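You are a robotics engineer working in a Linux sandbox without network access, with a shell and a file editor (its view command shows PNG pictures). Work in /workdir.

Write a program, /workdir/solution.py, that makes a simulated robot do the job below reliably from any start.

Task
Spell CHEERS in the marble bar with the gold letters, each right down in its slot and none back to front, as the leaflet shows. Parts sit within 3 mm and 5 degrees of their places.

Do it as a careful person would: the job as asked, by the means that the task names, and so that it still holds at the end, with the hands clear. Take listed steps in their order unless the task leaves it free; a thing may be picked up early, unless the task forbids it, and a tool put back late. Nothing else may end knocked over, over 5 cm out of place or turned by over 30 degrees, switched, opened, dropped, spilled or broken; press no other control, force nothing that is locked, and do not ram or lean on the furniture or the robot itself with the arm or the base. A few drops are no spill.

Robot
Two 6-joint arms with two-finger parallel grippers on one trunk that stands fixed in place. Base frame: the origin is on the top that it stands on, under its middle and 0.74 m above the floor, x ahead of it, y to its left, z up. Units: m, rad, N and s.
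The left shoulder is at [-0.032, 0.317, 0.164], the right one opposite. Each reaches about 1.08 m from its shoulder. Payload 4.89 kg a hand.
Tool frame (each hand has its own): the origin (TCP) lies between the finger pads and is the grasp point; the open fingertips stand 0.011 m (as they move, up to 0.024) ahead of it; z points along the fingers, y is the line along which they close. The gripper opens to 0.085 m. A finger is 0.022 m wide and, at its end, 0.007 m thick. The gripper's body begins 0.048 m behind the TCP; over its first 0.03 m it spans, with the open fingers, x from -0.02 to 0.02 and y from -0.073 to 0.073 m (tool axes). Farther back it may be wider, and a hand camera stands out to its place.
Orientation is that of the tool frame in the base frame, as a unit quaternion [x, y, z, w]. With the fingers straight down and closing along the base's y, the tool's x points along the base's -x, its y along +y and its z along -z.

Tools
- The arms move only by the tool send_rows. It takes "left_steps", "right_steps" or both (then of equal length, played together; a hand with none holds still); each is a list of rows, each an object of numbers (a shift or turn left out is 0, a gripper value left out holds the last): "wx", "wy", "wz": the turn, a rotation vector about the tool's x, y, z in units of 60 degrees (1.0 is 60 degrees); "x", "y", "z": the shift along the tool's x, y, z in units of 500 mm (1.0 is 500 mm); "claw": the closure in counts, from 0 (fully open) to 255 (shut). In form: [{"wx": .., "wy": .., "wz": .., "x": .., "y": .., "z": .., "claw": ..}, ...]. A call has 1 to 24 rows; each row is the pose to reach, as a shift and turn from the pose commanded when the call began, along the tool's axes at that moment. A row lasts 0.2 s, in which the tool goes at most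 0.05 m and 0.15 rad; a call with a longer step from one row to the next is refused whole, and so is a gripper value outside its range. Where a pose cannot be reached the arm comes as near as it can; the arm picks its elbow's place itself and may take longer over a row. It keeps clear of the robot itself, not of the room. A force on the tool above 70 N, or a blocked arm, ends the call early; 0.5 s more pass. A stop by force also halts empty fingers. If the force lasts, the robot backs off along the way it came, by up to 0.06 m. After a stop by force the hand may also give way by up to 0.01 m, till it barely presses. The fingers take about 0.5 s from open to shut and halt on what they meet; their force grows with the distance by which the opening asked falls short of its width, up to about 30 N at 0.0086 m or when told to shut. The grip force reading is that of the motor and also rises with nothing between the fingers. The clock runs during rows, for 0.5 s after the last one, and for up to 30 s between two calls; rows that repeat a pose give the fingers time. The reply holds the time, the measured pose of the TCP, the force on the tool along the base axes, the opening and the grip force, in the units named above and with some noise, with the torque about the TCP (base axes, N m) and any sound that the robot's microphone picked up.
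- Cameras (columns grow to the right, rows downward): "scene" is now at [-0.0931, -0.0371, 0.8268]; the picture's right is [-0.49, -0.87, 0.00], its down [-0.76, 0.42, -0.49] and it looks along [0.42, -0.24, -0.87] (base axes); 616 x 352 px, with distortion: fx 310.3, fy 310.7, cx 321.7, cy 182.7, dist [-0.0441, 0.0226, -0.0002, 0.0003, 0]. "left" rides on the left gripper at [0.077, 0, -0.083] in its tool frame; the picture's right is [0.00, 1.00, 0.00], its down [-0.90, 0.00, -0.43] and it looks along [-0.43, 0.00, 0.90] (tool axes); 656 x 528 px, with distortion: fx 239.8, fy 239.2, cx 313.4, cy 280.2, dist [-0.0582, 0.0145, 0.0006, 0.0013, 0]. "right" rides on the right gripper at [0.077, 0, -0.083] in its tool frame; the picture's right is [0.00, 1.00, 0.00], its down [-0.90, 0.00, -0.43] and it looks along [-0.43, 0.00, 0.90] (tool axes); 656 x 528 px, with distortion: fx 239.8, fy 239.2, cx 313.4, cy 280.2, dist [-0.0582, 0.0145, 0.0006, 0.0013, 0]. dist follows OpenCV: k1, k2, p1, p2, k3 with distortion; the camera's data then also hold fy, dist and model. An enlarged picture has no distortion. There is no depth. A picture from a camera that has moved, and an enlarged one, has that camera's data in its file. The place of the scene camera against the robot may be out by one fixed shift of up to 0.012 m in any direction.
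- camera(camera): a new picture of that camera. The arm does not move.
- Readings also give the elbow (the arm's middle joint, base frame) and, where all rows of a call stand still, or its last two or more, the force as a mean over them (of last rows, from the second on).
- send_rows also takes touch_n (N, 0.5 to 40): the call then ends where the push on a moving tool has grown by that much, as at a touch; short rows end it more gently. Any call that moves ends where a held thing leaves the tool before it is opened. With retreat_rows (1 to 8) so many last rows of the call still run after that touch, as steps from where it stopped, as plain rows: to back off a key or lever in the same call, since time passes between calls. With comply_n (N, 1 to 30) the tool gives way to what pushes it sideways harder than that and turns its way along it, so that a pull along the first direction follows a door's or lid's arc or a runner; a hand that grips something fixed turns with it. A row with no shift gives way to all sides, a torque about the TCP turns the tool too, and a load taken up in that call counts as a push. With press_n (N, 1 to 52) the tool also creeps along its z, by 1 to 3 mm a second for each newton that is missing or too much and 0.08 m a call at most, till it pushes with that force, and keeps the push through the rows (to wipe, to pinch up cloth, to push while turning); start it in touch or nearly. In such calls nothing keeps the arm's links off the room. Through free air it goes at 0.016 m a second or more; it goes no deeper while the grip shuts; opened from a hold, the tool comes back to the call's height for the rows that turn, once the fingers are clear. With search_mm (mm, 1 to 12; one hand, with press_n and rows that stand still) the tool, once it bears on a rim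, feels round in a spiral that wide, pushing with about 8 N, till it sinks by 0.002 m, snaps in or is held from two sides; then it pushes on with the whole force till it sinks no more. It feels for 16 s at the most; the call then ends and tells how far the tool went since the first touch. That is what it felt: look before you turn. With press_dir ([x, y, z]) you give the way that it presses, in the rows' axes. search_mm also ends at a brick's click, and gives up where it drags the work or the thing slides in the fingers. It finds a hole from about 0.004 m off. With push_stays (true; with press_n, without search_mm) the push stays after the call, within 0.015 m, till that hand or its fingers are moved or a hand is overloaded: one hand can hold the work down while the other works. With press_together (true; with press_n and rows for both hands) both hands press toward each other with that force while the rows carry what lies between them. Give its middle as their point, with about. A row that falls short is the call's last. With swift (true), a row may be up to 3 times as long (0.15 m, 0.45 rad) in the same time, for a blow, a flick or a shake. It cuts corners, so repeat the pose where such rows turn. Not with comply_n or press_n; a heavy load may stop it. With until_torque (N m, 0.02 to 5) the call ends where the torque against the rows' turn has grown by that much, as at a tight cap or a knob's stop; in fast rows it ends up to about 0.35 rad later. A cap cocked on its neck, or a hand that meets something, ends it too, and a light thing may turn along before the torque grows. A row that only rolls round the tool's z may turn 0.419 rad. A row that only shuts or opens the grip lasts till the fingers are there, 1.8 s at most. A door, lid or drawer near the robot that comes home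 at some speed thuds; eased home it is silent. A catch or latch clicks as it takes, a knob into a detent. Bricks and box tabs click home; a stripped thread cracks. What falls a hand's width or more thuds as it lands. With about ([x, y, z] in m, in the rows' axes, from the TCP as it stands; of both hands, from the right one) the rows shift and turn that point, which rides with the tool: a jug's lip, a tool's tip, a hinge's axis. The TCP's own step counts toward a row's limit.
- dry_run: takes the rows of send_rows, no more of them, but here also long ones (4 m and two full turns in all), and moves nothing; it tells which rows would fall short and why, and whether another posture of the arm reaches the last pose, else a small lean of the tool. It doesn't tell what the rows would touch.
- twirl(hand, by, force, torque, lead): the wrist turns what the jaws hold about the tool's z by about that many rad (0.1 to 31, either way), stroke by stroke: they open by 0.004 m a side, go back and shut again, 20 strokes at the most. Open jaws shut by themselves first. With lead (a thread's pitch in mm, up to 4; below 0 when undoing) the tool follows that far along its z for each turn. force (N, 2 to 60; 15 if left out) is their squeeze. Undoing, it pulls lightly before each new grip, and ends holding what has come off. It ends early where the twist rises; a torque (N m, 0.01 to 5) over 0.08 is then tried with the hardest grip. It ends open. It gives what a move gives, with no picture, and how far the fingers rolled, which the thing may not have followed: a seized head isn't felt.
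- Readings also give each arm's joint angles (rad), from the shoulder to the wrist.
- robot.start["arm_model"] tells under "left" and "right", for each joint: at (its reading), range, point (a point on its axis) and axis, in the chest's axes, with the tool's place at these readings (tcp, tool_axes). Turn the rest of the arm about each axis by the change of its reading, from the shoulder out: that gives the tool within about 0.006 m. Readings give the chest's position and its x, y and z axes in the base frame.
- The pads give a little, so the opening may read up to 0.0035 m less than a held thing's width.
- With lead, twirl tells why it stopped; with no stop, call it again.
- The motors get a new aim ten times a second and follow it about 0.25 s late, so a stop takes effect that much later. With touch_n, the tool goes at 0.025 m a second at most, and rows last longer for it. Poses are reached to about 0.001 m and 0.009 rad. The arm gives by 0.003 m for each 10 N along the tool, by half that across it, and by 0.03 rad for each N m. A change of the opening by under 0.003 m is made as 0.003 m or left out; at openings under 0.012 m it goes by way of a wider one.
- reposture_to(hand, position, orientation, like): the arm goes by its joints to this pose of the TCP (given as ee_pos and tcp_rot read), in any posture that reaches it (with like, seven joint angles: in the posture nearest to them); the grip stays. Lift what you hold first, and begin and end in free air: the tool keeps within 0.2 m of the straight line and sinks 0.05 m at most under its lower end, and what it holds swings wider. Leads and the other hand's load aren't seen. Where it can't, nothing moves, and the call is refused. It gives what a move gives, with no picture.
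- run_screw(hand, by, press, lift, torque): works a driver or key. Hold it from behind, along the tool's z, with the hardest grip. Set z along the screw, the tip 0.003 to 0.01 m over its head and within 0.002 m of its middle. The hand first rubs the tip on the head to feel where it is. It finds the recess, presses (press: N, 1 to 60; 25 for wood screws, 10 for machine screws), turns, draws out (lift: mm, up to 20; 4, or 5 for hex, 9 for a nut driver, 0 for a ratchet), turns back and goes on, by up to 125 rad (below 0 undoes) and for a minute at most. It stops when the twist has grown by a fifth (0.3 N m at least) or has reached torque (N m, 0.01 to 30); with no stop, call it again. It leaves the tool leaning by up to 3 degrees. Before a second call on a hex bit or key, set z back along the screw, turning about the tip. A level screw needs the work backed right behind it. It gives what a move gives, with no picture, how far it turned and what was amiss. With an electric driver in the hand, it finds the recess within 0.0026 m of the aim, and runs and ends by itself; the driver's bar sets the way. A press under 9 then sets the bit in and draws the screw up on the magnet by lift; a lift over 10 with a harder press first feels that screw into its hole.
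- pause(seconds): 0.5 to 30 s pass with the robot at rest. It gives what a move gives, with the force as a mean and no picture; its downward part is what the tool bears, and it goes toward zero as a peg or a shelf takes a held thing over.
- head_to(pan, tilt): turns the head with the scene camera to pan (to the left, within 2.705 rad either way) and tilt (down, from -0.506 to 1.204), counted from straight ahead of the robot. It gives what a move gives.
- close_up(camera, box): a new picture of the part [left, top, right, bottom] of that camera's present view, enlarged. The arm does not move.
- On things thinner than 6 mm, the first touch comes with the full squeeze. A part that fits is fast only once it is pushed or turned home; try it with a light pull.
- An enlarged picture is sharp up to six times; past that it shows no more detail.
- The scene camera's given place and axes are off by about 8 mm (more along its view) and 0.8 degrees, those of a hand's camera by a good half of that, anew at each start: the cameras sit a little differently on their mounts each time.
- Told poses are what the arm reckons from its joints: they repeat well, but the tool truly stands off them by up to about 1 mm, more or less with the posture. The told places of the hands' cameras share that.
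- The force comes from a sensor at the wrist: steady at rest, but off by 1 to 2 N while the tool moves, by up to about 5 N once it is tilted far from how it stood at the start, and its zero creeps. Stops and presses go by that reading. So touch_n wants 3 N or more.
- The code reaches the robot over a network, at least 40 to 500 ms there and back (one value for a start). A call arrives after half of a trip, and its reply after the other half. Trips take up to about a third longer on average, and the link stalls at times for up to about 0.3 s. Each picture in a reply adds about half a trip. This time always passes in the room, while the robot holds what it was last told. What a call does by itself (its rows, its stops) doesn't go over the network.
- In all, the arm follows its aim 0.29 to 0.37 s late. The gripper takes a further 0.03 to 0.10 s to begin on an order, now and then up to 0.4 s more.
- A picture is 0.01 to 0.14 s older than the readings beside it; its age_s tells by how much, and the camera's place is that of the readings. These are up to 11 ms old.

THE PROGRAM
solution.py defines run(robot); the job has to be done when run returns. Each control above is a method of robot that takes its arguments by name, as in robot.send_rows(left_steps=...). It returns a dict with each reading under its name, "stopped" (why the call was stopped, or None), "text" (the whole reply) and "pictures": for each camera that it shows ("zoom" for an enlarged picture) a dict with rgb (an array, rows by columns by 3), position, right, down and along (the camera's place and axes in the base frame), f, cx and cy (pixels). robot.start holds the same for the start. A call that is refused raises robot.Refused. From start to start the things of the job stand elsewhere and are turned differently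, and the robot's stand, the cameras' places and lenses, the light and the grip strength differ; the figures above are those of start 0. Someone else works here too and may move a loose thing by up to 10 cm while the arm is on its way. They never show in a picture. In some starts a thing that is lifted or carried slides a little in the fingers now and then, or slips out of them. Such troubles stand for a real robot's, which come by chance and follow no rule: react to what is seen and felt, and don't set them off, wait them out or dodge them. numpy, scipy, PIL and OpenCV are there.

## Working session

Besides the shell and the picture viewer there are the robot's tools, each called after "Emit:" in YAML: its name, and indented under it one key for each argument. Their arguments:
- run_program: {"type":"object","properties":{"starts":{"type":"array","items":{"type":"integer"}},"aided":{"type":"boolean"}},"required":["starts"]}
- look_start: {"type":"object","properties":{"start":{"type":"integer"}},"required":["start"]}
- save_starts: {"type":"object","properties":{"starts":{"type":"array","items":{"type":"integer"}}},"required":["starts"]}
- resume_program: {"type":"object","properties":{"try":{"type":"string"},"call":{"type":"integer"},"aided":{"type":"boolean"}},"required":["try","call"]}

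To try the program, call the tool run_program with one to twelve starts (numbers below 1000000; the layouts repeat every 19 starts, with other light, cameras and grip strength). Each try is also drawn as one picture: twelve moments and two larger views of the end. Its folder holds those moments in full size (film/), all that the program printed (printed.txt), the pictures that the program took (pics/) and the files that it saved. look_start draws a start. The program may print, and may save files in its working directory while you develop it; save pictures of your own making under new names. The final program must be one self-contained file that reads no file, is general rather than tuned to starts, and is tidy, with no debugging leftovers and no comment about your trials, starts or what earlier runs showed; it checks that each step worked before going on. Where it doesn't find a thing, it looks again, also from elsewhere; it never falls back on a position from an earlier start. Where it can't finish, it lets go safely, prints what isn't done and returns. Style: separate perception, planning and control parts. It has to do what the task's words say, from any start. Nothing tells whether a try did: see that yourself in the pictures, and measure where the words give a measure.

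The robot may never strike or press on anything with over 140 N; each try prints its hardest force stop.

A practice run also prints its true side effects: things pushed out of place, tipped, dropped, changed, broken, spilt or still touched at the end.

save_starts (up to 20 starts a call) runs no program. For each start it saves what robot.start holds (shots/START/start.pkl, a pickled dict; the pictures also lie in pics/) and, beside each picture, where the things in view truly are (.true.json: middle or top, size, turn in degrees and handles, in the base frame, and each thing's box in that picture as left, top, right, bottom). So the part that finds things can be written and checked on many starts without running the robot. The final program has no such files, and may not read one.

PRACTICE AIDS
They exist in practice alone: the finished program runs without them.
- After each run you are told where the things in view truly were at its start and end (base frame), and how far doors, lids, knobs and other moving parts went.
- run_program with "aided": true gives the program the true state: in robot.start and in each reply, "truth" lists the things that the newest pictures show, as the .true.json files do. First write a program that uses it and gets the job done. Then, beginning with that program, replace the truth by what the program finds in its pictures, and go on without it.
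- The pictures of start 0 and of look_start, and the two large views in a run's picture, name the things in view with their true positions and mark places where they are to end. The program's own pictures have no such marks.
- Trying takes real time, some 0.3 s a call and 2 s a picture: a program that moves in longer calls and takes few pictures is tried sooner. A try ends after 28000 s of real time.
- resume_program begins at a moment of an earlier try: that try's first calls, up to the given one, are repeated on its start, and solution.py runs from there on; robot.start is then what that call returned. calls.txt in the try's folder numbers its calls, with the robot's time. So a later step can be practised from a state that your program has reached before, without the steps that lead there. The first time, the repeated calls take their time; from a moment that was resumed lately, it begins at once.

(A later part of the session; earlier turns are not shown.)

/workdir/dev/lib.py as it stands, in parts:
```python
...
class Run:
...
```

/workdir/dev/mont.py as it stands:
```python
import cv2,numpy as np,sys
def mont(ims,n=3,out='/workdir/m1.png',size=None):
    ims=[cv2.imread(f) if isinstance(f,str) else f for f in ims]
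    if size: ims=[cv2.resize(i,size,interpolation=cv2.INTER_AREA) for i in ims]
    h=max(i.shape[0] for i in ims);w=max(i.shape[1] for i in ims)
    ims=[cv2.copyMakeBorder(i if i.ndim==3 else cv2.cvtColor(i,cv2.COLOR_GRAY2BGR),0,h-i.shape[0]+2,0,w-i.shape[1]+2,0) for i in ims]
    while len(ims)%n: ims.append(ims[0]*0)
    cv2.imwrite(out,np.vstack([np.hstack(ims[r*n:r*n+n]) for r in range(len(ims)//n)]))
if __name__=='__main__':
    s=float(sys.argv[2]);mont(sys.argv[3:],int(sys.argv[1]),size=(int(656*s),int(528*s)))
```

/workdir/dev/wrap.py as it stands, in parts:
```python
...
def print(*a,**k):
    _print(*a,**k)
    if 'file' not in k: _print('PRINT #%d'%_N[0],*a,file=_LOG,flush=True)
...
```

```bash
cd /workdir; tail -qn1 runs/018*/log.txt; grep -n "" runs/018_start16/log.txt | cut -c1-260 | sed -n '8,22p;34,50p'; grep -n "" runs/018_start16/log.txt | cut -c1-230 | tail -32
```

```text
real 875 cpu 44 clock 915.9
real 834 cpu 51 clock 843.7
real 507 cpu 26 clock 482.3
real 558 cpu 25 clock 516.1
8:  track_bar #25-25 [J V25 0] -> True (185.0 -312.4 28.0 | 0.0 0.0 -88.8)TRUE m [0.185, -0.313, 0.014] {'yaw': -89.0, 'tilt': 0}
9:  feel #28-29 [left (160.3 -147.8 43.8 | 180.0 0.0 -88.8) 6] -> False (160.6 -148.3 43.4 | 180.0 -0.2 -88.4) F [0.1 0.  0.2]
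10:     @31 send_rows {} ['F [0.8, -7.2, -0.3] T [0.26, 0.01, 0.01] w 0.0276 at [0.1344, -0.0434, 0.043]']
11:     @32 send_rows {} ['F [-0.3, -6.4, -1.6] T [0.31, -0.05, -0.13] w 0.0276 at [0.1043, 0.0701, 0.0441]']
12:     @34 send_rows {} ['stopped in row 3 (left hand): the force on the tool passed its limit at 70 N (the readings are from after the stop); the commanded pose is now the mea', 'F [0.1, -0.3, -0.4] T [0.05, -0.01, 0.0] w 0.0356 at [0.1041, 0.0742, 0.0443]']
13:drag_bar #20-35 [J] -> left 
14:  find_bar #38-38  -> (149.0 -86.9 28.0 | 0.0 0.0 -81.7) 
15:locate_bar #35-38 [J left] -> V38 (149.0 -86.9 28.0 | 0.0 0.0 -81.7)TRUE m [0.15, -0.087, 0.014] {'yaw': -82.0, 'tilt': 0}
16:  track_bar #42-42 [J V42 5] -> True (149.0 -86.7 28.0 | 0.0 0.0 -81.7)TRUE m [0.15, -0.087, 0.014] {'yaw': -82.0, 'tilt': 0}
17:  feel #45-46 [left (151.7 -253.1 43.8 | 180.0 0.0 98.3) 6] -> False (151.2 -253.4 43.4 | -180.0 0.3 98.3) F [ 0.  -0.1  0.1]
18:drag_bar #38-50 [J] -> left 
19:  find_bar #53-53  -> (122.6 -86.2 28.0 | 0.0 0.0 -89.4) 
20:locate_bar #50-53 [J left] -> V53 (122.6 -86.2 28.0 | 0.0 0.0 -89.4)TRUE m [0.123, -0.086, 0.014] {'yaw': -89.0, 'tilt': 0}
21:  recognise #65-65  -> [E(290.1 -23.5 23.9 | 0.1 -0.1 -90.0) 0.9997 0.1142] 
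22:  recognise #65-65  -> [S(290.4 -99.6 23.7 | -0.1 -0.1 90.1) 1 0.1416] 
34:      feel #88-89 [right (290.6 -467.8 79.7 | 180.0 -0.4 -90.2) 6] -> False (291.1 -466.9 79.8 | -179.7 -0.2 -90.4) F [-0.5 -0.1  1.2]
35:    close_on #84-93  -> None C(290.6 -480.2 23.8 | -0.0 -0.4 -90.2) mid [ 0.2906 -0.48    0.0543] TRUE c [0.291, -0.48, 0.054] {'yaw': -91.0, 'tilt': 0}
36:  pick_up #80-95 [J C(290.6 -479.2 75.9 | -0.0 -0.4 -90.2) 0] -> right 
37:         carry #96 291,-467,132 249,-467,137 249,-328,137 250,-189,137 250,-50,137 250,89,137 179,89,129
38:         @98 send_rows {} ['stopped in row 4 (right hand): the held thing left the tool; the commanded pose is now the measured one', 'F [-0.6, -0.1, 0.8] T [0.02, -0.12, -0.01] w 0.0 at [0.2455, 0.0889, 0.1364]']
39:      !! bring #98 Trouble('the letter C slipped out of the fingers')
40:    !! put_in #98 Trouble('the letter C slipped out of the fingers')
41:PRINT #98 Trouble: the letter C slipped out of the fingers.
42:  back_off #98-99 [J] -> None 
43:    find_bar #119-119  -> (122.7 -86.2 28.0 | 0.0 0.0 -89.4) 
44:    gold_lumps #119-119  -> [[0.198  0.107  0.0167]] 
45:    find_loose #119-119  -> [(181.5 90.9 10.7 | 91.2 -1.9 145.6) 0.9616] 
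46:  find #99-119  -> None C(181.5 90.9 10.7 | 91.2 -1.9 145.6) mid [0.1987 0.116  0.0101] TRUE c [0.199, 0.116, 0.007] {'yaw': 146.0, 'tilt': 90}
47:    !! pick_up #119 Trouble('no hand can get at the letter C')
48:PRINT #119 Trouble: no hand can get at the letter C.
49:  back_off #119-119 [J] -> None 
50:    find_bar #137-137  -> None 
180:      feel #381-382 [right (125.8 -251.7 129.4 | 178.7 -22.1 -89.7) 6] -> False (125.9 -252.4 129.7 | 179.1 -21.7 -90.2) F [-1.5  0.6  1.5]
181:      find_in_hand #383-383  -> [(-24.9 -1.5 62.3 | -178.6 -22.0 -0.4) 0.9986] 
182:    line_up #380-383  -> True S(126.4 -252.3 62.6 | 0.4 0.3 -90.3) mid [ 0.1262 -0.2524  0.0931] TRUE s [0.125, -0.251, 0.098] {'yaw': -91.0, 'tilt': 1}[11.5572 -0.9997  0.    ]
183:      feel #386-387 [right (125.6 -251.7 91.1 | 178.6 -22.0 -89.7) 5] -> False (125.7 -252.0 90.7 | 179.0 -22.3 -90.1) F [-2.  -0.3  1.7]
184:      find_in_hand #388-388  -> [(-25.4 -1.6 63.3 | -178.6 -22.0 -0.3) 0.9996] 
185:    lower #383-389  -> False S(126.2 -251.7 61.4 | 0.3 -0.2 -90.2) mid [ 0.1261 -0.2516  0.0919] TRUE s [0.125, -0.251, 0.098] {'yaw': -90.0, 'tilt': 1}[11.5572 -0.9997  0.    ]
186:      feel #390-391 [right (125.6 -251.7 129.2 | 178.6 -22.0 -89.6) 6] -> False (126.1 -252.4 128.3 | 178.9 -21.7 -89.5) F [-2.2  0.4  0.8]
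187:      find_in_hand #392-392  -> [(-24.9 -1.8 62.0 | -178.6 -22.1 -0.2) 0.9994] 
188:    line_up #389-392  -> True S(126.7 -252.2 61.5 | 0.3 0.4 -89.7) mid [ 0.1265 -0.2524  0.092 ] TRUE s [0.125, -0.251, 0.097] {'yaw': -90.0, 'tilt': 1}[11.5572 -0.9997  0.    ]
189:      feel #395-396 [right (125.4 -251.7 90.8 | 178.6 -22.1 -89.5) 5] -> False (126.1 -252.0 90.7 | 178.6 -22.1 -89.4) F [-0.9 -0.2  1.8]
190:      find_in_hand #397-397  -> [(-25.1 -1.8 63.0 | -178.6 -22.1 -0.2) 0.9997] 
191:    lower #392-398  -> False S(126.2 -251.9 61.0 | -0.0 0.1 -89.7) mid [ 0.1262 -0.252   0.0915] TRUE s [0.125, -0.251, 0.098] {'yaw': -90.0, 'tilt': 1}[11.5572 -0.9997  0.    ]
192:      feel #399-400 [right (125.4 -251.5 128.9 | 178.6 -22.1 -89.5) 6] -> False (125.9 -251.6 128.9 | 178.6 -22.0 -89.4) F [-1.5  0.1  1.1]
193:      find_in_hand #401-401  -> [(-24.9 -2.0 62.0 | -178.6 -22.1 -0.1) 0.9997] 
194:    line_up #398-401  -> True S(126.4 -251.7 62.0 | 0.0 0.1 -89.8) mid [ 0.1264 -0.2518  0.0925] TRUE s [0.125, -0.251, 0.098] {'yaw': -90.0, 'tilt': 1}[11.5572 -0.9997  0.    ]
195:           @405 send_rows {'touch_n': 5} ["stopped in row 5 (right hand): the force on the tool changed by as much as was asked; the commanded pose now lies on the row's line, as far along as t", 'F [-2.3, 0.2, 0.5] T [0.01, -
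196:      feel #404-405 [right (125.2 -251.6 90.9 | 178.5 -22.1 -89.4) 5] -> True (125.7 -251.9 105.3 | 178.6 -22.0 -89.4) F [-2.3  0.2  0.5]
197:      press_down #405-406 [right 8] -> None (125.9 -252.2 98.6 | 178.6 -22.0 -89.4) F [-1.3  0.6  2.1]
198:      find_in_hand #407-407  -> [(-25.3 -2.1 62.9 | -178.6 -22.1 -0.1) 0.9981] 
199:    lower #401-407  -> True S(126.4 -252.4 30.7 | 0.0 0.1 -89.8) mid [ 0.1264 -0.2524  0.0612] TRUE s [0.125, -0.251, 0.067] {'yaw': -90.0, 'tilt': 1}[11.5572 -0.9997  0.    ]
200:    recognise #410-410  -> [S(126.6 -252.6 21.7 | 1.4 -0.4 -89.9) 0.9984 0.1885] 
201:    !! put_in #410 Trouble('the letter S does not sit well')
202:PRINT #410 Trouble: the letter S does not sit well.
203:  back_off #410-410 [J] -> None 
204:    !! find #410 Trouble('the right arm has no clear way to its parking place')
205:  !! set_letter #410 Trouble('the right arm has no clear way to its parking place')
206:PRINT #410 Trouble: the right arm has no clear way to its parking place.
207:back_off #410-410 [J] -> None 
208:back_off #410-410 [J] -> None 
209:PRINT #415 Not done: the letter C is not in slot 1.
210:PRINT #415 Not done: the letter S is not in slot 6.
211:real 834 cpu 51 clock 843.7
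```

```bash
cd /workdir && grep -n "" runs/018_start13/log.txt | cut -c1-220 | awk '/PRINT/{p=NR} {a[NR]=$0} END{for(i=p-6;i<p+42;i++)print a[i]}'
```

```text
119:    close_on #322-331  -> None H(291.5 -555.0 23.8 | 0.2 0.1 -90.4) mid [ 0.2914 -0.5551  0.0543] TRUE h [0.291, -0.556, 0.055] {'yaw': -90.0, 'tilt': 0}
120:  pick_up #316-333 [J H(291.7 -555.8 76.4 | 0.4 0.1 -90.4) 1] -> right 
121:         carry #334 292,-543,132 250,-543,137 250,-429,137 250,-314,137 250,-200,137 250,-85,137 249,30,137 150,29,129
122:         @335 send_rows {} ['stopped in row 8 (right hand): the held thing left the tool; the commanded pose is now the measured one', 'F [0.0, -0.5, 0.1] T [0.07, -0.03, -0.03] w 0.0 at [0.2503, -0.4528, 0.1369]']
123:      !! bring #335 Trouble('the letter H slipped out of the fingers')
124:    !! put_in #335 Trouble('the letter H slipped out of the fingers')
125:PRINT #335 Trouble: the letter H slipped out of the fingers.
126:  back_off #335-336 [J] -> None 
127:    find_bar #349-349  -> (110.7 -85.7 28.0 | 0.0 0.0 -83.8) 
128:    gold_lumps #349-349  -> [[ 0.2387 -0.6008  0.0202]] 
129:    find_loose #349-349  -> [(234.0 -575.1 8.1 | 90.3 0.5 4.8) 0.923] 
130:  find #336-349  -> None H(234.0 -575.1 8.1 | 90.3 0.5 4.8) mid [ 0.2365 -0.6055  0.008 ] TRUE h [0.237, -0.606, 0.007] {'yaw': -175.0, 'tilt': 90}
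131:    approach #349-352 [J right H(234.0 -575.1 8.1 | 90.3 0.5 4.8) G24(0.0 20.7 -10.3 | 180.0 72.8 90.0)] -> True 
132:      feel #356-357 [right (233.3 -566.1 28.7 | -179.7 -18.0 94.4) 6] -> False (232.9 -566.1 29.0 | -179.5 -17.8 94.4) F [-0.2  0.1  0.1]
133:    close_on #352-361  -> None H(234.0 -576.0 7.8 | 90.8 0.3 4.5) mid [ 0.2363 -0.6064  0.0074] TRUE h [0.236, -0.606, 0.007] {'yaw': -175.0, 'tilt': 90}
134:         carry #364 233,-566,81 233,-566,390 287,-498,385 316,-414,382 316,-324,382 287,-236,385 230,-160,390 230,-160,170
135:      find_in_hand #377-377  -> [(-16.0 0.0 17.6 | -107.9 0.2 89.2) 0.949] 
136:      approach #377-380 [J left H(228.9 -136.9 166.2 | 35.8 0.3 -179.0) G14(-12.0 0.0 56.0 | 180.0 0.0 -0.0)] -> True 
137:        feel #384-385 [left (239.6 -104.4 212.0 | -144.2 0.4 -179.2) 6] -> False (239.1 -103.8 211.5 | -144.4 0.2 -179.5) F [ 0.7 -0.1 -0.5]
138:      close_on #380-389  -> None H(228.7 -137.1 166.2 | 35.9 0.3 -179.2) mid [ 0.2284 -0.1192  0.1909] TRUE h [0.229, -0.12, 0.19] {'yaw': 0.0, 'tilt': 35}
139:    hand_over #363-394 [J right (100.1 12.7 28.0 | 0.0 0.0 -83.8)] -> left 
140:  pick_up #349-394 [J H(227.7 -137.3 166.6 | 35.4 0.2 -179.1) 1] -> left 
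141:         carry #395 239,-105,212 220,-105,212 220,-71,212 220,-37,212 219,-3,212 219,31,212 154,31,129
142:      track_bar #398-398 [J V398 1] -> True (106.5 -88.1 28.0 | 0.0 0.0 -83.4)TRUE m [0.107, -0.088, 0.014] {'yaw': -83.0, 'tilt': 0}
143:      find_in_hand #404-404  -> [(9.6 0.8 57.2 | 180.0 0.3 0.2) 0.9955] 
144:    bring #394-404  -> V402 H(155.0 21.2 72.0 | 0.2 -0.4 -84.1) mid [0.1549 0.0214 0.1025] TRUE h [0.155, 0.021, 0.103] {'yaw': 96.0, 'tilt': 0}(260.4 -59.6 295.9 | -143.5 35.2 43.9)
145:      feel #405-406 [left (94.8 19.6 118.3 | -180.0 0.3 -83.2) 6] -> False (94.8 19.8 118.0 | 179.9 0.7 -83.4) F [1.  0.9 0.1]
146:      find_in_hand #407-407  -> [(9.8 0.7 57.5 | 180.0 0.4 0.2) 0.9802] 
147:    line_up #404-407  -> True H(95.0 10.6 60.4 | -0.2 0.2 -83.6) mid [0.0951 0.0105 0.0909] TRUE h [0.096, 0.01, 0.091] {'yaw': 97.0, 'tilt': 0}[ 0.5082 -0.4023  0.    ]
148:           @411 send_rows {'touch_n': 5} ["stopped in row 7 (left hand): the force on the tool changed by as much as was asked; the commanded pose now lies on the row's line, as far along as th", 'F [0.3, 0.3, 1.3] T
149:      feel #410-411 [left (94.7 19.7 81.5 | -180.0 0.4 -83.2) 5] -> True (95.1 19.4 85.5 | 179.7 0.8 -83.0) F [0.3 0.3 1.3]
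150:      find_in_hand #412-412  -> [(10.0 0.7 57.5 | 180.0 0.6 0.3) 0.9934] 
151:    lower #407-412  -> True H(95.3 10.2 27.9 | -0.3 0.3 -83.3) mid [0.0954 0.01   0.0584] TRUE h [0.096, 0.01, 0.059] {'yaw': 97.0, 'tilt': 0}[ 0.5082 -0.4023  0.    ]
152:    recognise #415-415  -> [H(95.2 10.3 27.7 | 0.0 -0.2 -83.4) 0.9452 0.1705] 
153:  put_in #394-415 [J left 1] -> None 
154:set_letter #237-415 [J 1] -> None 
155:    approach #417-421 [J right E(291.3 -23.2 24.0 | 0.1 -0.0 -90.1) G14(0.0 0.0 56.0 | 180.0 0.0 -0.0)] -> True 
156:      feel #425-426 [right (290.3 -23.3 79.7 | -180.0 0.1 -90.3) 6] -> False (290.7 -22.9 79.4 | -179.8 0.1 -90.2) F [0.  0.2 0.7]
157:    close_on #421-430  -> None E(290.3 -23.2 23.7 | 0.0 0.1 -90.3) mid [ 0.2903 -0.0233  0.0542] TRUE e [0.291, -0.024, 0.055] {'yaw': -91.0, 'tilt': 0}
158:  pick_up #415-432 [J E(290.2 -22.6 75.7 | 0.2 0.1 -90.3) 2] -> right 
159:         carry #433 290,-23,132 219,-23,132 220,-49,132 159,-49,129
160:      track_bar #435-435 [J V435 2] -> True (106.7 -87.8 28.0 | 0.0 0.0 -83.9)TRUE m [0.107, -0.088, 0.014] {'yaw': -83.0, 'tilt': 0}
161:      find_in_hand #441-441  -> [(0.1 -0.6 55.0 | -180.0 0.1 0.4) 0.988] 
162:    bring #432-441  -> V439 E(159.8 -49.7 74.4 | 0.1 -0.0 -84.1) mid [ 0.1598 -0.0497  0.1049] TRUE e [0.16, -0.05, 0.104] {'yaw': -84.0, 'tilt': 0}(304.3 -32.1 347.8 | -179.9 48.6 6.8)
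163:      feel #442-443 [right (102.7 -55.0 116.0 | 180.0 0.1 -83.4) 6] -> False (102.5 -54.5 115.6 | 179.8 -0.1 -83.7) F [-0.4  0.6 -0.6]
164:      find_in_hand #444-444  -> [(-0.1 -0.6 56.3 | -180.0 0.2 0.4) 0.9947] 
165:    line_up #441-444  -> True E(102.9 -54.5 59.3 | -0.2 -0.3 -84.1) mid [ 0.1029 -0.0543  0.0898] TRUE e [0.103, -0.055, 0.09] {'yaw': -84.0, 'tilt': 0}[ 2.0704 -0.0193  0.    ]
166:           @448 send_rows {'touch_n': 5} ["stopped in row 7 (right hand): the force on the tool changed by as much as was asked; the commanded pose now lies on the row's line, as far along as t", 'F [-0.4, 0.6, 0.9] 
```

```bash
cd /workdir && grep -E "track_bar|locate_bar|drag_bar" runs/018_start13/log.txt | cut -c1-150 | head -24; python3 - <<'E'
exec(open('/workdir/dev/lib.py').read())
r=Run('018_start16');print([k for k in r.f if k>360])
E
grep -n "" runs/018_start16/log.txt | cut -c1-230 | sed -n '166,179p'
```

```text
  track_bar #24-24 [J V24 2] -> True (223.1 -277.7 28.0 | 0.0 0.0 -89.1)TRUE m [0.223, -0.279, 0.014] {'yaw': -89.0, 'tilt': 0}
drag_bar #20-31 [J] -> left 
locate_bar #31-34 [J left] -> V34 (131.3 -86.0 28.0 | 0.0 0.0 -75.6)TRUE m [0.131, -0.087, 0.014] {'yaw': -76.0, 'tilt': 0}
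  track_bar #38-38 [J V38 5] -> True (131.4 -85.8 28.0 | 0.0 0.0 -75.6)TRUE m [0.131, -0.087, 0.014] {'yaw': -76.0, 'tilt': 0}
drag_bar #34-46 [J] -> left 
locate_bar #46-49 [J left] -> V49 (106.5 -87.9 28.0 | 0.0 0.0 -83.5)TRUE m [0.107, -0.088, 0.014] {'yaw': -84.0, 'tilt': 0}
  track_bar #53-53 [J V53 5] -> True (106.9 -87.8 28.0 | 0.0 0.0 -83.5)TRUE m [0.107, -0.088, 0.014] {'yaw': -84.0, 'tilt': 0}
drag_bar #49-61 [J] -> left 
locate_bar #61-64 [J left] -> V64 (106.6 -87.8 28.0 | 0.0 0.0 -83.5)TRUE m [0.107, -0.088, 0.014] {'yaw': -83.0, 'tilt': 0}
  track_bar #68-68 [J V68 5] -> True (106.9 -87.6 28.0 | 0.0 0.0 -83.5)TRUE m [0.107, -0.088, 0.014] {'yaw': -83.0, 'tilt': 0}
drag_bar #64-76 [J] -> left 
locate_bar #76-79 [J left] -> V79 (106.6 -87.9 28.0 | 0.0 0.0 -83.5)TRUE m [0.107, -0.088, 0.014] {'yaw': -83.0, 'tilt': 0}
  track_bar #83-83 [J V83 5] -> True (107.0 -87.6 28.0 | 0.0 0.0 -83.5)TRUE m [0.107, -0.088, 0.014] {'yaw': -83.0, 'tilt': 0}
drag_bar #79-91 [J] -> left 
locate_bar #91-94 [J left] -> V94 (106.7 -87.8 28.0 | 0.0 0.0 -83.4)TRUE m [0.107, -0.088, 0.014] {'yaw': -83.0, 'tilt': 0}
  locate_bar #108-112 [J right] -> V112 (99.0 -95.4 28.0 | 0.0 0.0 -83.2)TRUE m [0.107, -0.088, 0.014] {'yaw': -83.0, 'tilt': 0}
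    track_bar #128-128 [J V128 5] -> True (107.0 -87.6 28.0 | 0.0 0.0 -83.4)TRUE m [0.107, -0.088, 0.014] {'yaw': -83.0, 'tilt': 0}
  drag_bar #121-136 [J] -> left 
  locate_bar #136-139 [J left] -> V139 (106.8 -88.0 28.0 | 0.0 0.0 -83.4)TRUE m [0.107, -0.088, 0.014] {'yaw': -83.0, 'tilt': 0}
    track_bar #143-143 [J V143 5] -> True (107.1 -87.7 28.0 | 0.0 0.0 -83.4)TRUE m [0.107, -0.088, 0.014] {'yaw': -83.0, 'tilt': 0}
  drag_bar #139-151 [J] -> left 
  locate_bar #151-154 [J left] -> V154 (107.0 -87.7 28.0 | 0.0 0.0 -83.4)TRUE m [0.107, -0.088, 0.014] {'yaw': -83.0, 'tilt': 0}
    track_bar #158-158 [J V158 5] -> True (107.1 -87.7 28.0 | 0.0 0.0 -83.4)TRUE m [0.107, -0.088, 0.014] {'yaw': -83.0, 'tilt': 0}
  drag_bar #154-166 [J] -> left 
[362, 367, 371, 374, 379, 383, 388, 392, 397, 401, 407, 410]
166:           @366 send_rows {'press_n': 8, 'press_dir': [-0.387930767532622, 0.003610061422987504, 0.9216814455429129], 'comply_n': 2} ['F [-4.0, -1.7, 8.3] T [0.07, -0.23, 0.17] w 0.014 at [0.1253, -0.2506, 0.0993]']
167:      press_down #365-366 [right 8] -> None (125.3 -250.6 99.3 | 179.7 -22.9 -89.9) F [-4.  -1.7  8.3]
168:      find_in_hand #367-367  -> [(-21.2 -0.1 52.2 | -179.9 -22.7 -0.4) 0.9968] 
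169:    lower #362-368  -> False S(125.3 -251.4 58.9 | -0.2 -0.2 -89.8) mid [ 0.1254 -0.2513  0.0894] TRUE s [0.125, -0.25, 0.084] {'yaw': -90.0, 'tilt': 0}[ 3.8426 -0.3211  0.    ]
170:      feel #369-370 [right (125.5 -251.3 117.4 | -179.9 -22.7 -90.2) 6] -> False (125.4 -251.4 116.9 | 179.9 -22.8 -90.1) F [-1.7  0.5  1.1]
171:      find_in_hand #371-371  -> [(-24.5 -0.6 59.7 | -179.2 -22.3 -0.4) 0.997] 
172:    line_up #368-371  -> False S(125.9 -252.0 52.4 | 0.5 -0.6 -89.8) mid [ 0.1256 -0.2517  0.0829] TRUE s [0.125, -0.251, 0.086] {'yaw': -90.0, 'tilt': 0}[ 7.3108 -0.7017  0.    ]
173:      feel #372-373 [right (125.7 -252.0 125.5 | 179.4 -22.3 -90.0) 6] -> False (125.7 -251.7 126.3 | 179.4 -21.8 -89.9) F [-1.7 -0.2  0.6]
174:      find_in_hand #374-374  -> [(-25.0 -1.2 62.7 | -178.7 -22.1 -0.4) 0.9994] 
175:    line_up #371-374  -> True S(126.2 -251.7 58.8 | 0.6 0.4 -89.8) mid [ 0.1259 -0.2519  0.0893] TRUE s [0.125, -0.251, 0.095] {'yaw': -90.0, 'tilt': 1}[11.5572 -0.9997  0.    ]
176:           @378 send_rows {'touch_n': 5} ['F [-1.9, -3.4, 3.3] T [-0.17, -0.32, 0.17] w 0.014 at [0.1263, -0.2513, 0.0922]']
177:      feel #377-378 [right (125.8 -251.5 91.5 | 178.8 -22.1 -89.7) 5] -> False (126.3 -251.3 92.2 | 178.6 -22.8 -89.4) F [-1.9 -3.4  3.3]
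178:      find_in_hand #379-379  -> [(-25.5 -1.3 63.4 | -178.7 -22.1 -0.3) 0.9989] 
179:    lower #374-380  -> False S(125.4 -251.9 59.7 | -0.2 -0.3 -89.7) mid [ 0.1255 -0.2517  0.0902] TRUE s [0.125, -0.25, 0.097] {'yaw': -90.0, 'tilt': 1}[11.5572 -0.9997  0.    ]
```

```bash
cd /workdir; ls; wc -l parts/*.py; cat build.sh; ls runs | tail -8
```

```text
__pycache__
build.sh
dev
m1.png
m2.png
parts
pics
runs
shots
solution.py
start0
truth.py
  127 parts/00_head.py
  128 parts/10_shapes.py
  399 parts/20_perception.py
  435 parts/30_planning.py
  573 parts/40_control.py
 1662 total
#!/bin/bash
# ./build.sh [extra dev files]  -> solution.py ; no args = final
cd /workdir; cat parts/*.py "$@" > solution.py; python3 -m py_compile solution.py && wc -l solution.py
016_start13
016_start6
017_start3
017_start6
018_start13
018_start16
018_start4
018_start6
```

```bash
cd /workdir; cat parts/00_head.py parts/10_shapes.py
```

```text
"""Spell CHEERS in the marble bar with the gold letters.

The file has five parts: geometry, the shapes of the things, perception,
planning and control.  Lengths are in metres, angles in radians, and a pose
is a 4 x 4 matrix in the base frame unless its name says otherwise.
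"""
import collections
import contextlib
import functools
import itertools

import cv2
import numpy as np
from scipy import ndimage
from scipy.optimize import least_squares
from scipy.spatial.distance import cdist
from scipy.spatial.transform import Rotation

WORD = "CHEERS"


class Trouble(Exception):
    """A step did not work; the text says why."""


@contextlib.contextmanager
def reported():
    """Say what went wrong in a block, and go on after it."""
    try:
        yield
    except Trouble as trouble:
        print(f"Trouble: {trouble}.")


# ======================================================================
# Geometry
# ======================================================================

UP = np.array([0.0, 0.0, 1.0])


def pose(rotation=None, position=(0, 0, 0)):
    matrix = np.eye(4)
    if rotation is not None:
        matrix[:3, :3] = rotation
    matrix[:3, 3] = position
    return matrix


def turn(vector):
    return cv2.Rodrigues(np.asarray(vector, float))[0]


def rot_x(angle):
    return turn([angle, 0, 0])


def rot_y(angle):
    return turn([0, angle, 0])


def rot_z(angle):
    return turn([0, 0, angle])


def shift(x=0.0, y=0.0, z=0.0):
    return pose(None, (x, y, z))


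def nudge(six):
    """The pose made of a shift (three numbers) and a rotation vector (three more)."""
    return pose(turn(six[3:6]), six[:3])


def inverse(matrix):
    return pose(matrix[:3, :3].T, -matrix[:3, :3].T @ matrix[:3, 3])


def apply(matrix, points):
    return np.asarray(points, float) @ matrix[:3, :3].T + matrix[:3, 3]


def unit(vector):
    return np.asarray(vector, float) / np.linalg.norm(vector)


def heading(matrix):
    return np.arctan2(matrix[1, 0], matrix[0, 0])


def wrap(angle):
    return (angle + np.pi) % (2 * np.pi) - np.pi


def rotation_between(first, second):
    return Rotation.from_matrix(first[:3, :3].T @ second[:3, :3]).as_rotvec()


def gap(first, second):
    """Distance and angle between two poses."""
    return (np.linalg.norm(first[:3, 3] - second[:3, 3]),
            np.linalg.norm(rotation_between(first, second)))


def at_height(matrix, height):
    return shift(z=height - matrix[2, 3]) @ matrix


def box_points(low, high, spacing):
    sides = [np.linspace(a, b, int(np.ceil((b - a) / spacing)) + 1) for a, b in zip(low, high)]
    return np.stack(np.meshgrid(*sides, indexing="ij"), axis=-1).reshape(-1, 3)


def steps_between(start, end, length, angle):
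    """Evenly spaced poses after start, up to end."""
    vector = rotation_between(start, end)
    travel = end[:3, 3] - start[:3, 3]
    count = int(np.ceil(max(np.linalg.norm(travel) / length, np.linalg.norm(vector) / angle, 1e-6)))
    return [pose(start[:3, :3] @ turn(vector * k / count), start[:3, 3] + travel * k / count)
            for k in range(1, count + 1)]


def steps_along(start, waypoints, length, angle):
    steps = []
    for waypoint in waypoints:
        steps += steps_between(steps[-1] if steps else start, waypoint, length, angle)
    return steps


# ======================================================================
# Shapes of the things
# ======================================================================
# A letter's frame has its origin under the middle of the foot, x in the
# reading direction and z up.  The bar's frame has its origin in the middle
# of its top, x in the reading direction and z up.

THICKNESS = 0.014
STROKE = 0.012
LETTER_HEIGHT = 0.079
FOOT_HALF, FOOT_HEIGHT = 0.028, 0.007
TAB_HALF, TAB_LENGTH, TAB_CHAMFER = 0.012, 0.018, 0.002

BAR_SIZE = np.array([0.41, 0.07, 0.028])
SLOT_SIZE = np.array([0.025, 0.015])
SLOT_PITCH, SLOT_BEVEL = 0.066, 0.001
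SLOT_PLACES = (np.arange(len(WORD)) - (len(WORD) - 1) / 2) * SLOT_PITCH

RACK_HEIGHT, RACK_WIDTH = 0.024, 0.044


def arc(x, z, half_width, half_height, start, end):
    angles = np.radians(np.linspace(start, end, 40))
    return list(zip(x + half_width * np.cos(angles), z + half_height * np.sin(angles)))


STEM = [(-0.02, 0.005), (-0.02, 0.079)]
GLYPHS = {  # The middle lines of the strokes.  O and T are the set's spare letters.
    "C": [arc(0.002, 0.042, 0.022, 0.031, 45, 315)],
    "H": [STEM, [(0.02, 0.005), (0.02, 0.079)], [(-0.02, 0.042), (0.02, 0.042)]],
    "E": [STEM, [(-0.02, 0.011), (0.024, 0.011)], [(-0.02, 0.042), (0.016, 0.042)],
          [(-0.02, 0.073), (0.024, 0.073)]],
    "R": [STEM, [(-0.02, 0.073)] + arc(0.002, 0.056, 0.017, 0.017, 90, -90) + [(-0.02, 0.039)],
          [(0.0, 0.039), (0.0195, 0.005)]],
    "S": [arc(0, 0.0575, 0.019, 0.0155, 20, 270) + arc(0, 0.0265, 0.02, 0.0155, 90, -160)[1:]],
    "O": [arc(0, 0.042, 0.02, 0.031, 0, 370)],
    "T": [[(0, 0.005), (0, 0.079)], [(-0.025, 0.073), (0.025, 0.073)]],
}


class Shape:
    """A letter's body: its glyph, foot and tab, drawn out to the thickness."""

    GRID = 0.0001
    CORNER = np.array([-0.06, -0.05])

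    def __init__(self, name):
        self.name = name
        drawing = self._draw(GLYPHS[name])
        contours = cv2.findContours(drawing, cv2.RETR_LIST, cv2.CHAIN_APPROX_NONE)[0]
        self.rings = [cv2.approxPolyDP(contour, 1.5, True)[:, 0] * self.GRID + self.CORNER
                      for contour in contours if len(contour) > 50]
        self.field = self.GRID * (cv2.distanceTransform(1 - drawing, cv2.DIST_L2, 5)
                                  - cv2.distanceTransform(drawing, cv2.DIST_L2, 5))
        self.symmetric = (drawing[:, 1:] != drawing[:, :0:-1]).sum() < 0.02 * drawing.sum()
        # The outline's corners on the front and on the back, and which corner follows which.
        self.corners = np.array([np.insert(np.vstack(self.rings), 1, y, axis=1)
                                 for y in (-THICKNESS / 2, THICKNESS / 2)])
        self.ring_ends = np.cumsum([len(ring) for ring in self.rings])
        self.following = np.concatenate([np.roll(np.arange(end - len(ring), end), -1)
                                         for ring, end in zip(self.rings, self.ring_ends)])
        self.edge_points, self.edge_directions = self._edges()
        self.skin = self.edge_points[::5]
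        core = box_points((-FOOT_HALF, 0, -TAB_LENGTH), (FOOT_HALF, 0, LETTER_HEIGHT), 0.005)
        self.core = core[self.distance(core) < -0.001]

    def _draw(self, strokes):
        drawing = np.zeros((1600, 1200), np.uint8)
        side = [(TAB_HALF - TAB_CHAMFER, -TAB_LENGTH), (TAB_HALF, TAB_CHAMFER - TAB_LENGTH),
                (TAB_HALF, 0), (FOOT_HALF, 0), (FOOT_HALF, FOOT_HEIGHT)]
        patches = [np.array(side + [(-x, z) for x, z in side[::-1]])]
        for line in map(np.array, strokes):
            along = np.diff(line, axis=0)
            along /= np.linalg.norm(along, axis=1)[:, None]
            along = np.vstack([along[:1], along]) + np.vstack([along, along[-1:]])
            across = along[:, ::-1] * [1, -1] / np.linalg.norm(along, axis=1)[:, None] * STROKE / 2
            patches += [np.vstack([(line + across)[k:k + 2], (line - across)[k:k + 2][::-1]])
                        for k in range(len(line) - 1)]
        for patch in patches:
            cv2.fillPoly(drawing, [np.rint((patch - self.CORNER) / self.GRID).astype(np.int32)], 1)
        return drawing

    def _edges(self):
        """Points along every edge of the body, and the edge's direction at each."""
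        points, directions = [], []
        for ring in self.rings:
            for start, end in zip(ring, np.roll(ring, -1, axis=0)):
                count = max(1, round(np.linalg.norm(end - start) / 0.002))
                (dx, dz) = unit(end - start)
                for x, z in start + np.outer((np.arange(count) + 0.5) / count, end - start):
                    points += [(x, y, z) for y in (-THICKNESS / 2, THICKNESS / 2)]
                    directions += [(dx, 0, dz)] * 2
                points += [(start[0], y, start[1]) for y in np.linspace(-0.3, 0.3, 4) * THICKNESS]
                directions += [(0, 1, 0)] * 4
        return np.array(points), np.array(directions, float)

    def distance(self, points):
        """How far points, given in the letter's frame, are outside its body."""
        cell = (points[:, ::2] - self.CORNER) / self.GRID
        inside = np.clip(cell, 0, np.array(self.field.shape[::-1]) - 1).astype(int)
        flat = self.field[inside[:, 1], inside[:, 0]] + np.abs(cell - inside).max(axis=1) * self.GRID
        return np.maximum(flat, np.abs(points[:, 1]) - THICKNESS / 2)


SHAPES = {name: Shape(name) for name in GLYPHS}


class Letter:
    """One of the gold letters, and where it was last seen."""

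    def __init__(self, shape, place):
        self.shape = shape
        self.pose = place

    @property
    def middle(self):
        return apply(self.pose, (0, 0, 0.035))


def floor_under(place):
    """The height below which a letter at rest is hidden: an upright one may have its tab in a socket."""
    return place[2, 3] if place[2, 2] > 0.9 else -1.0


def slot_pose(bar, index):
    return bar @ shift(x=SLOT_PLACES[index])
```

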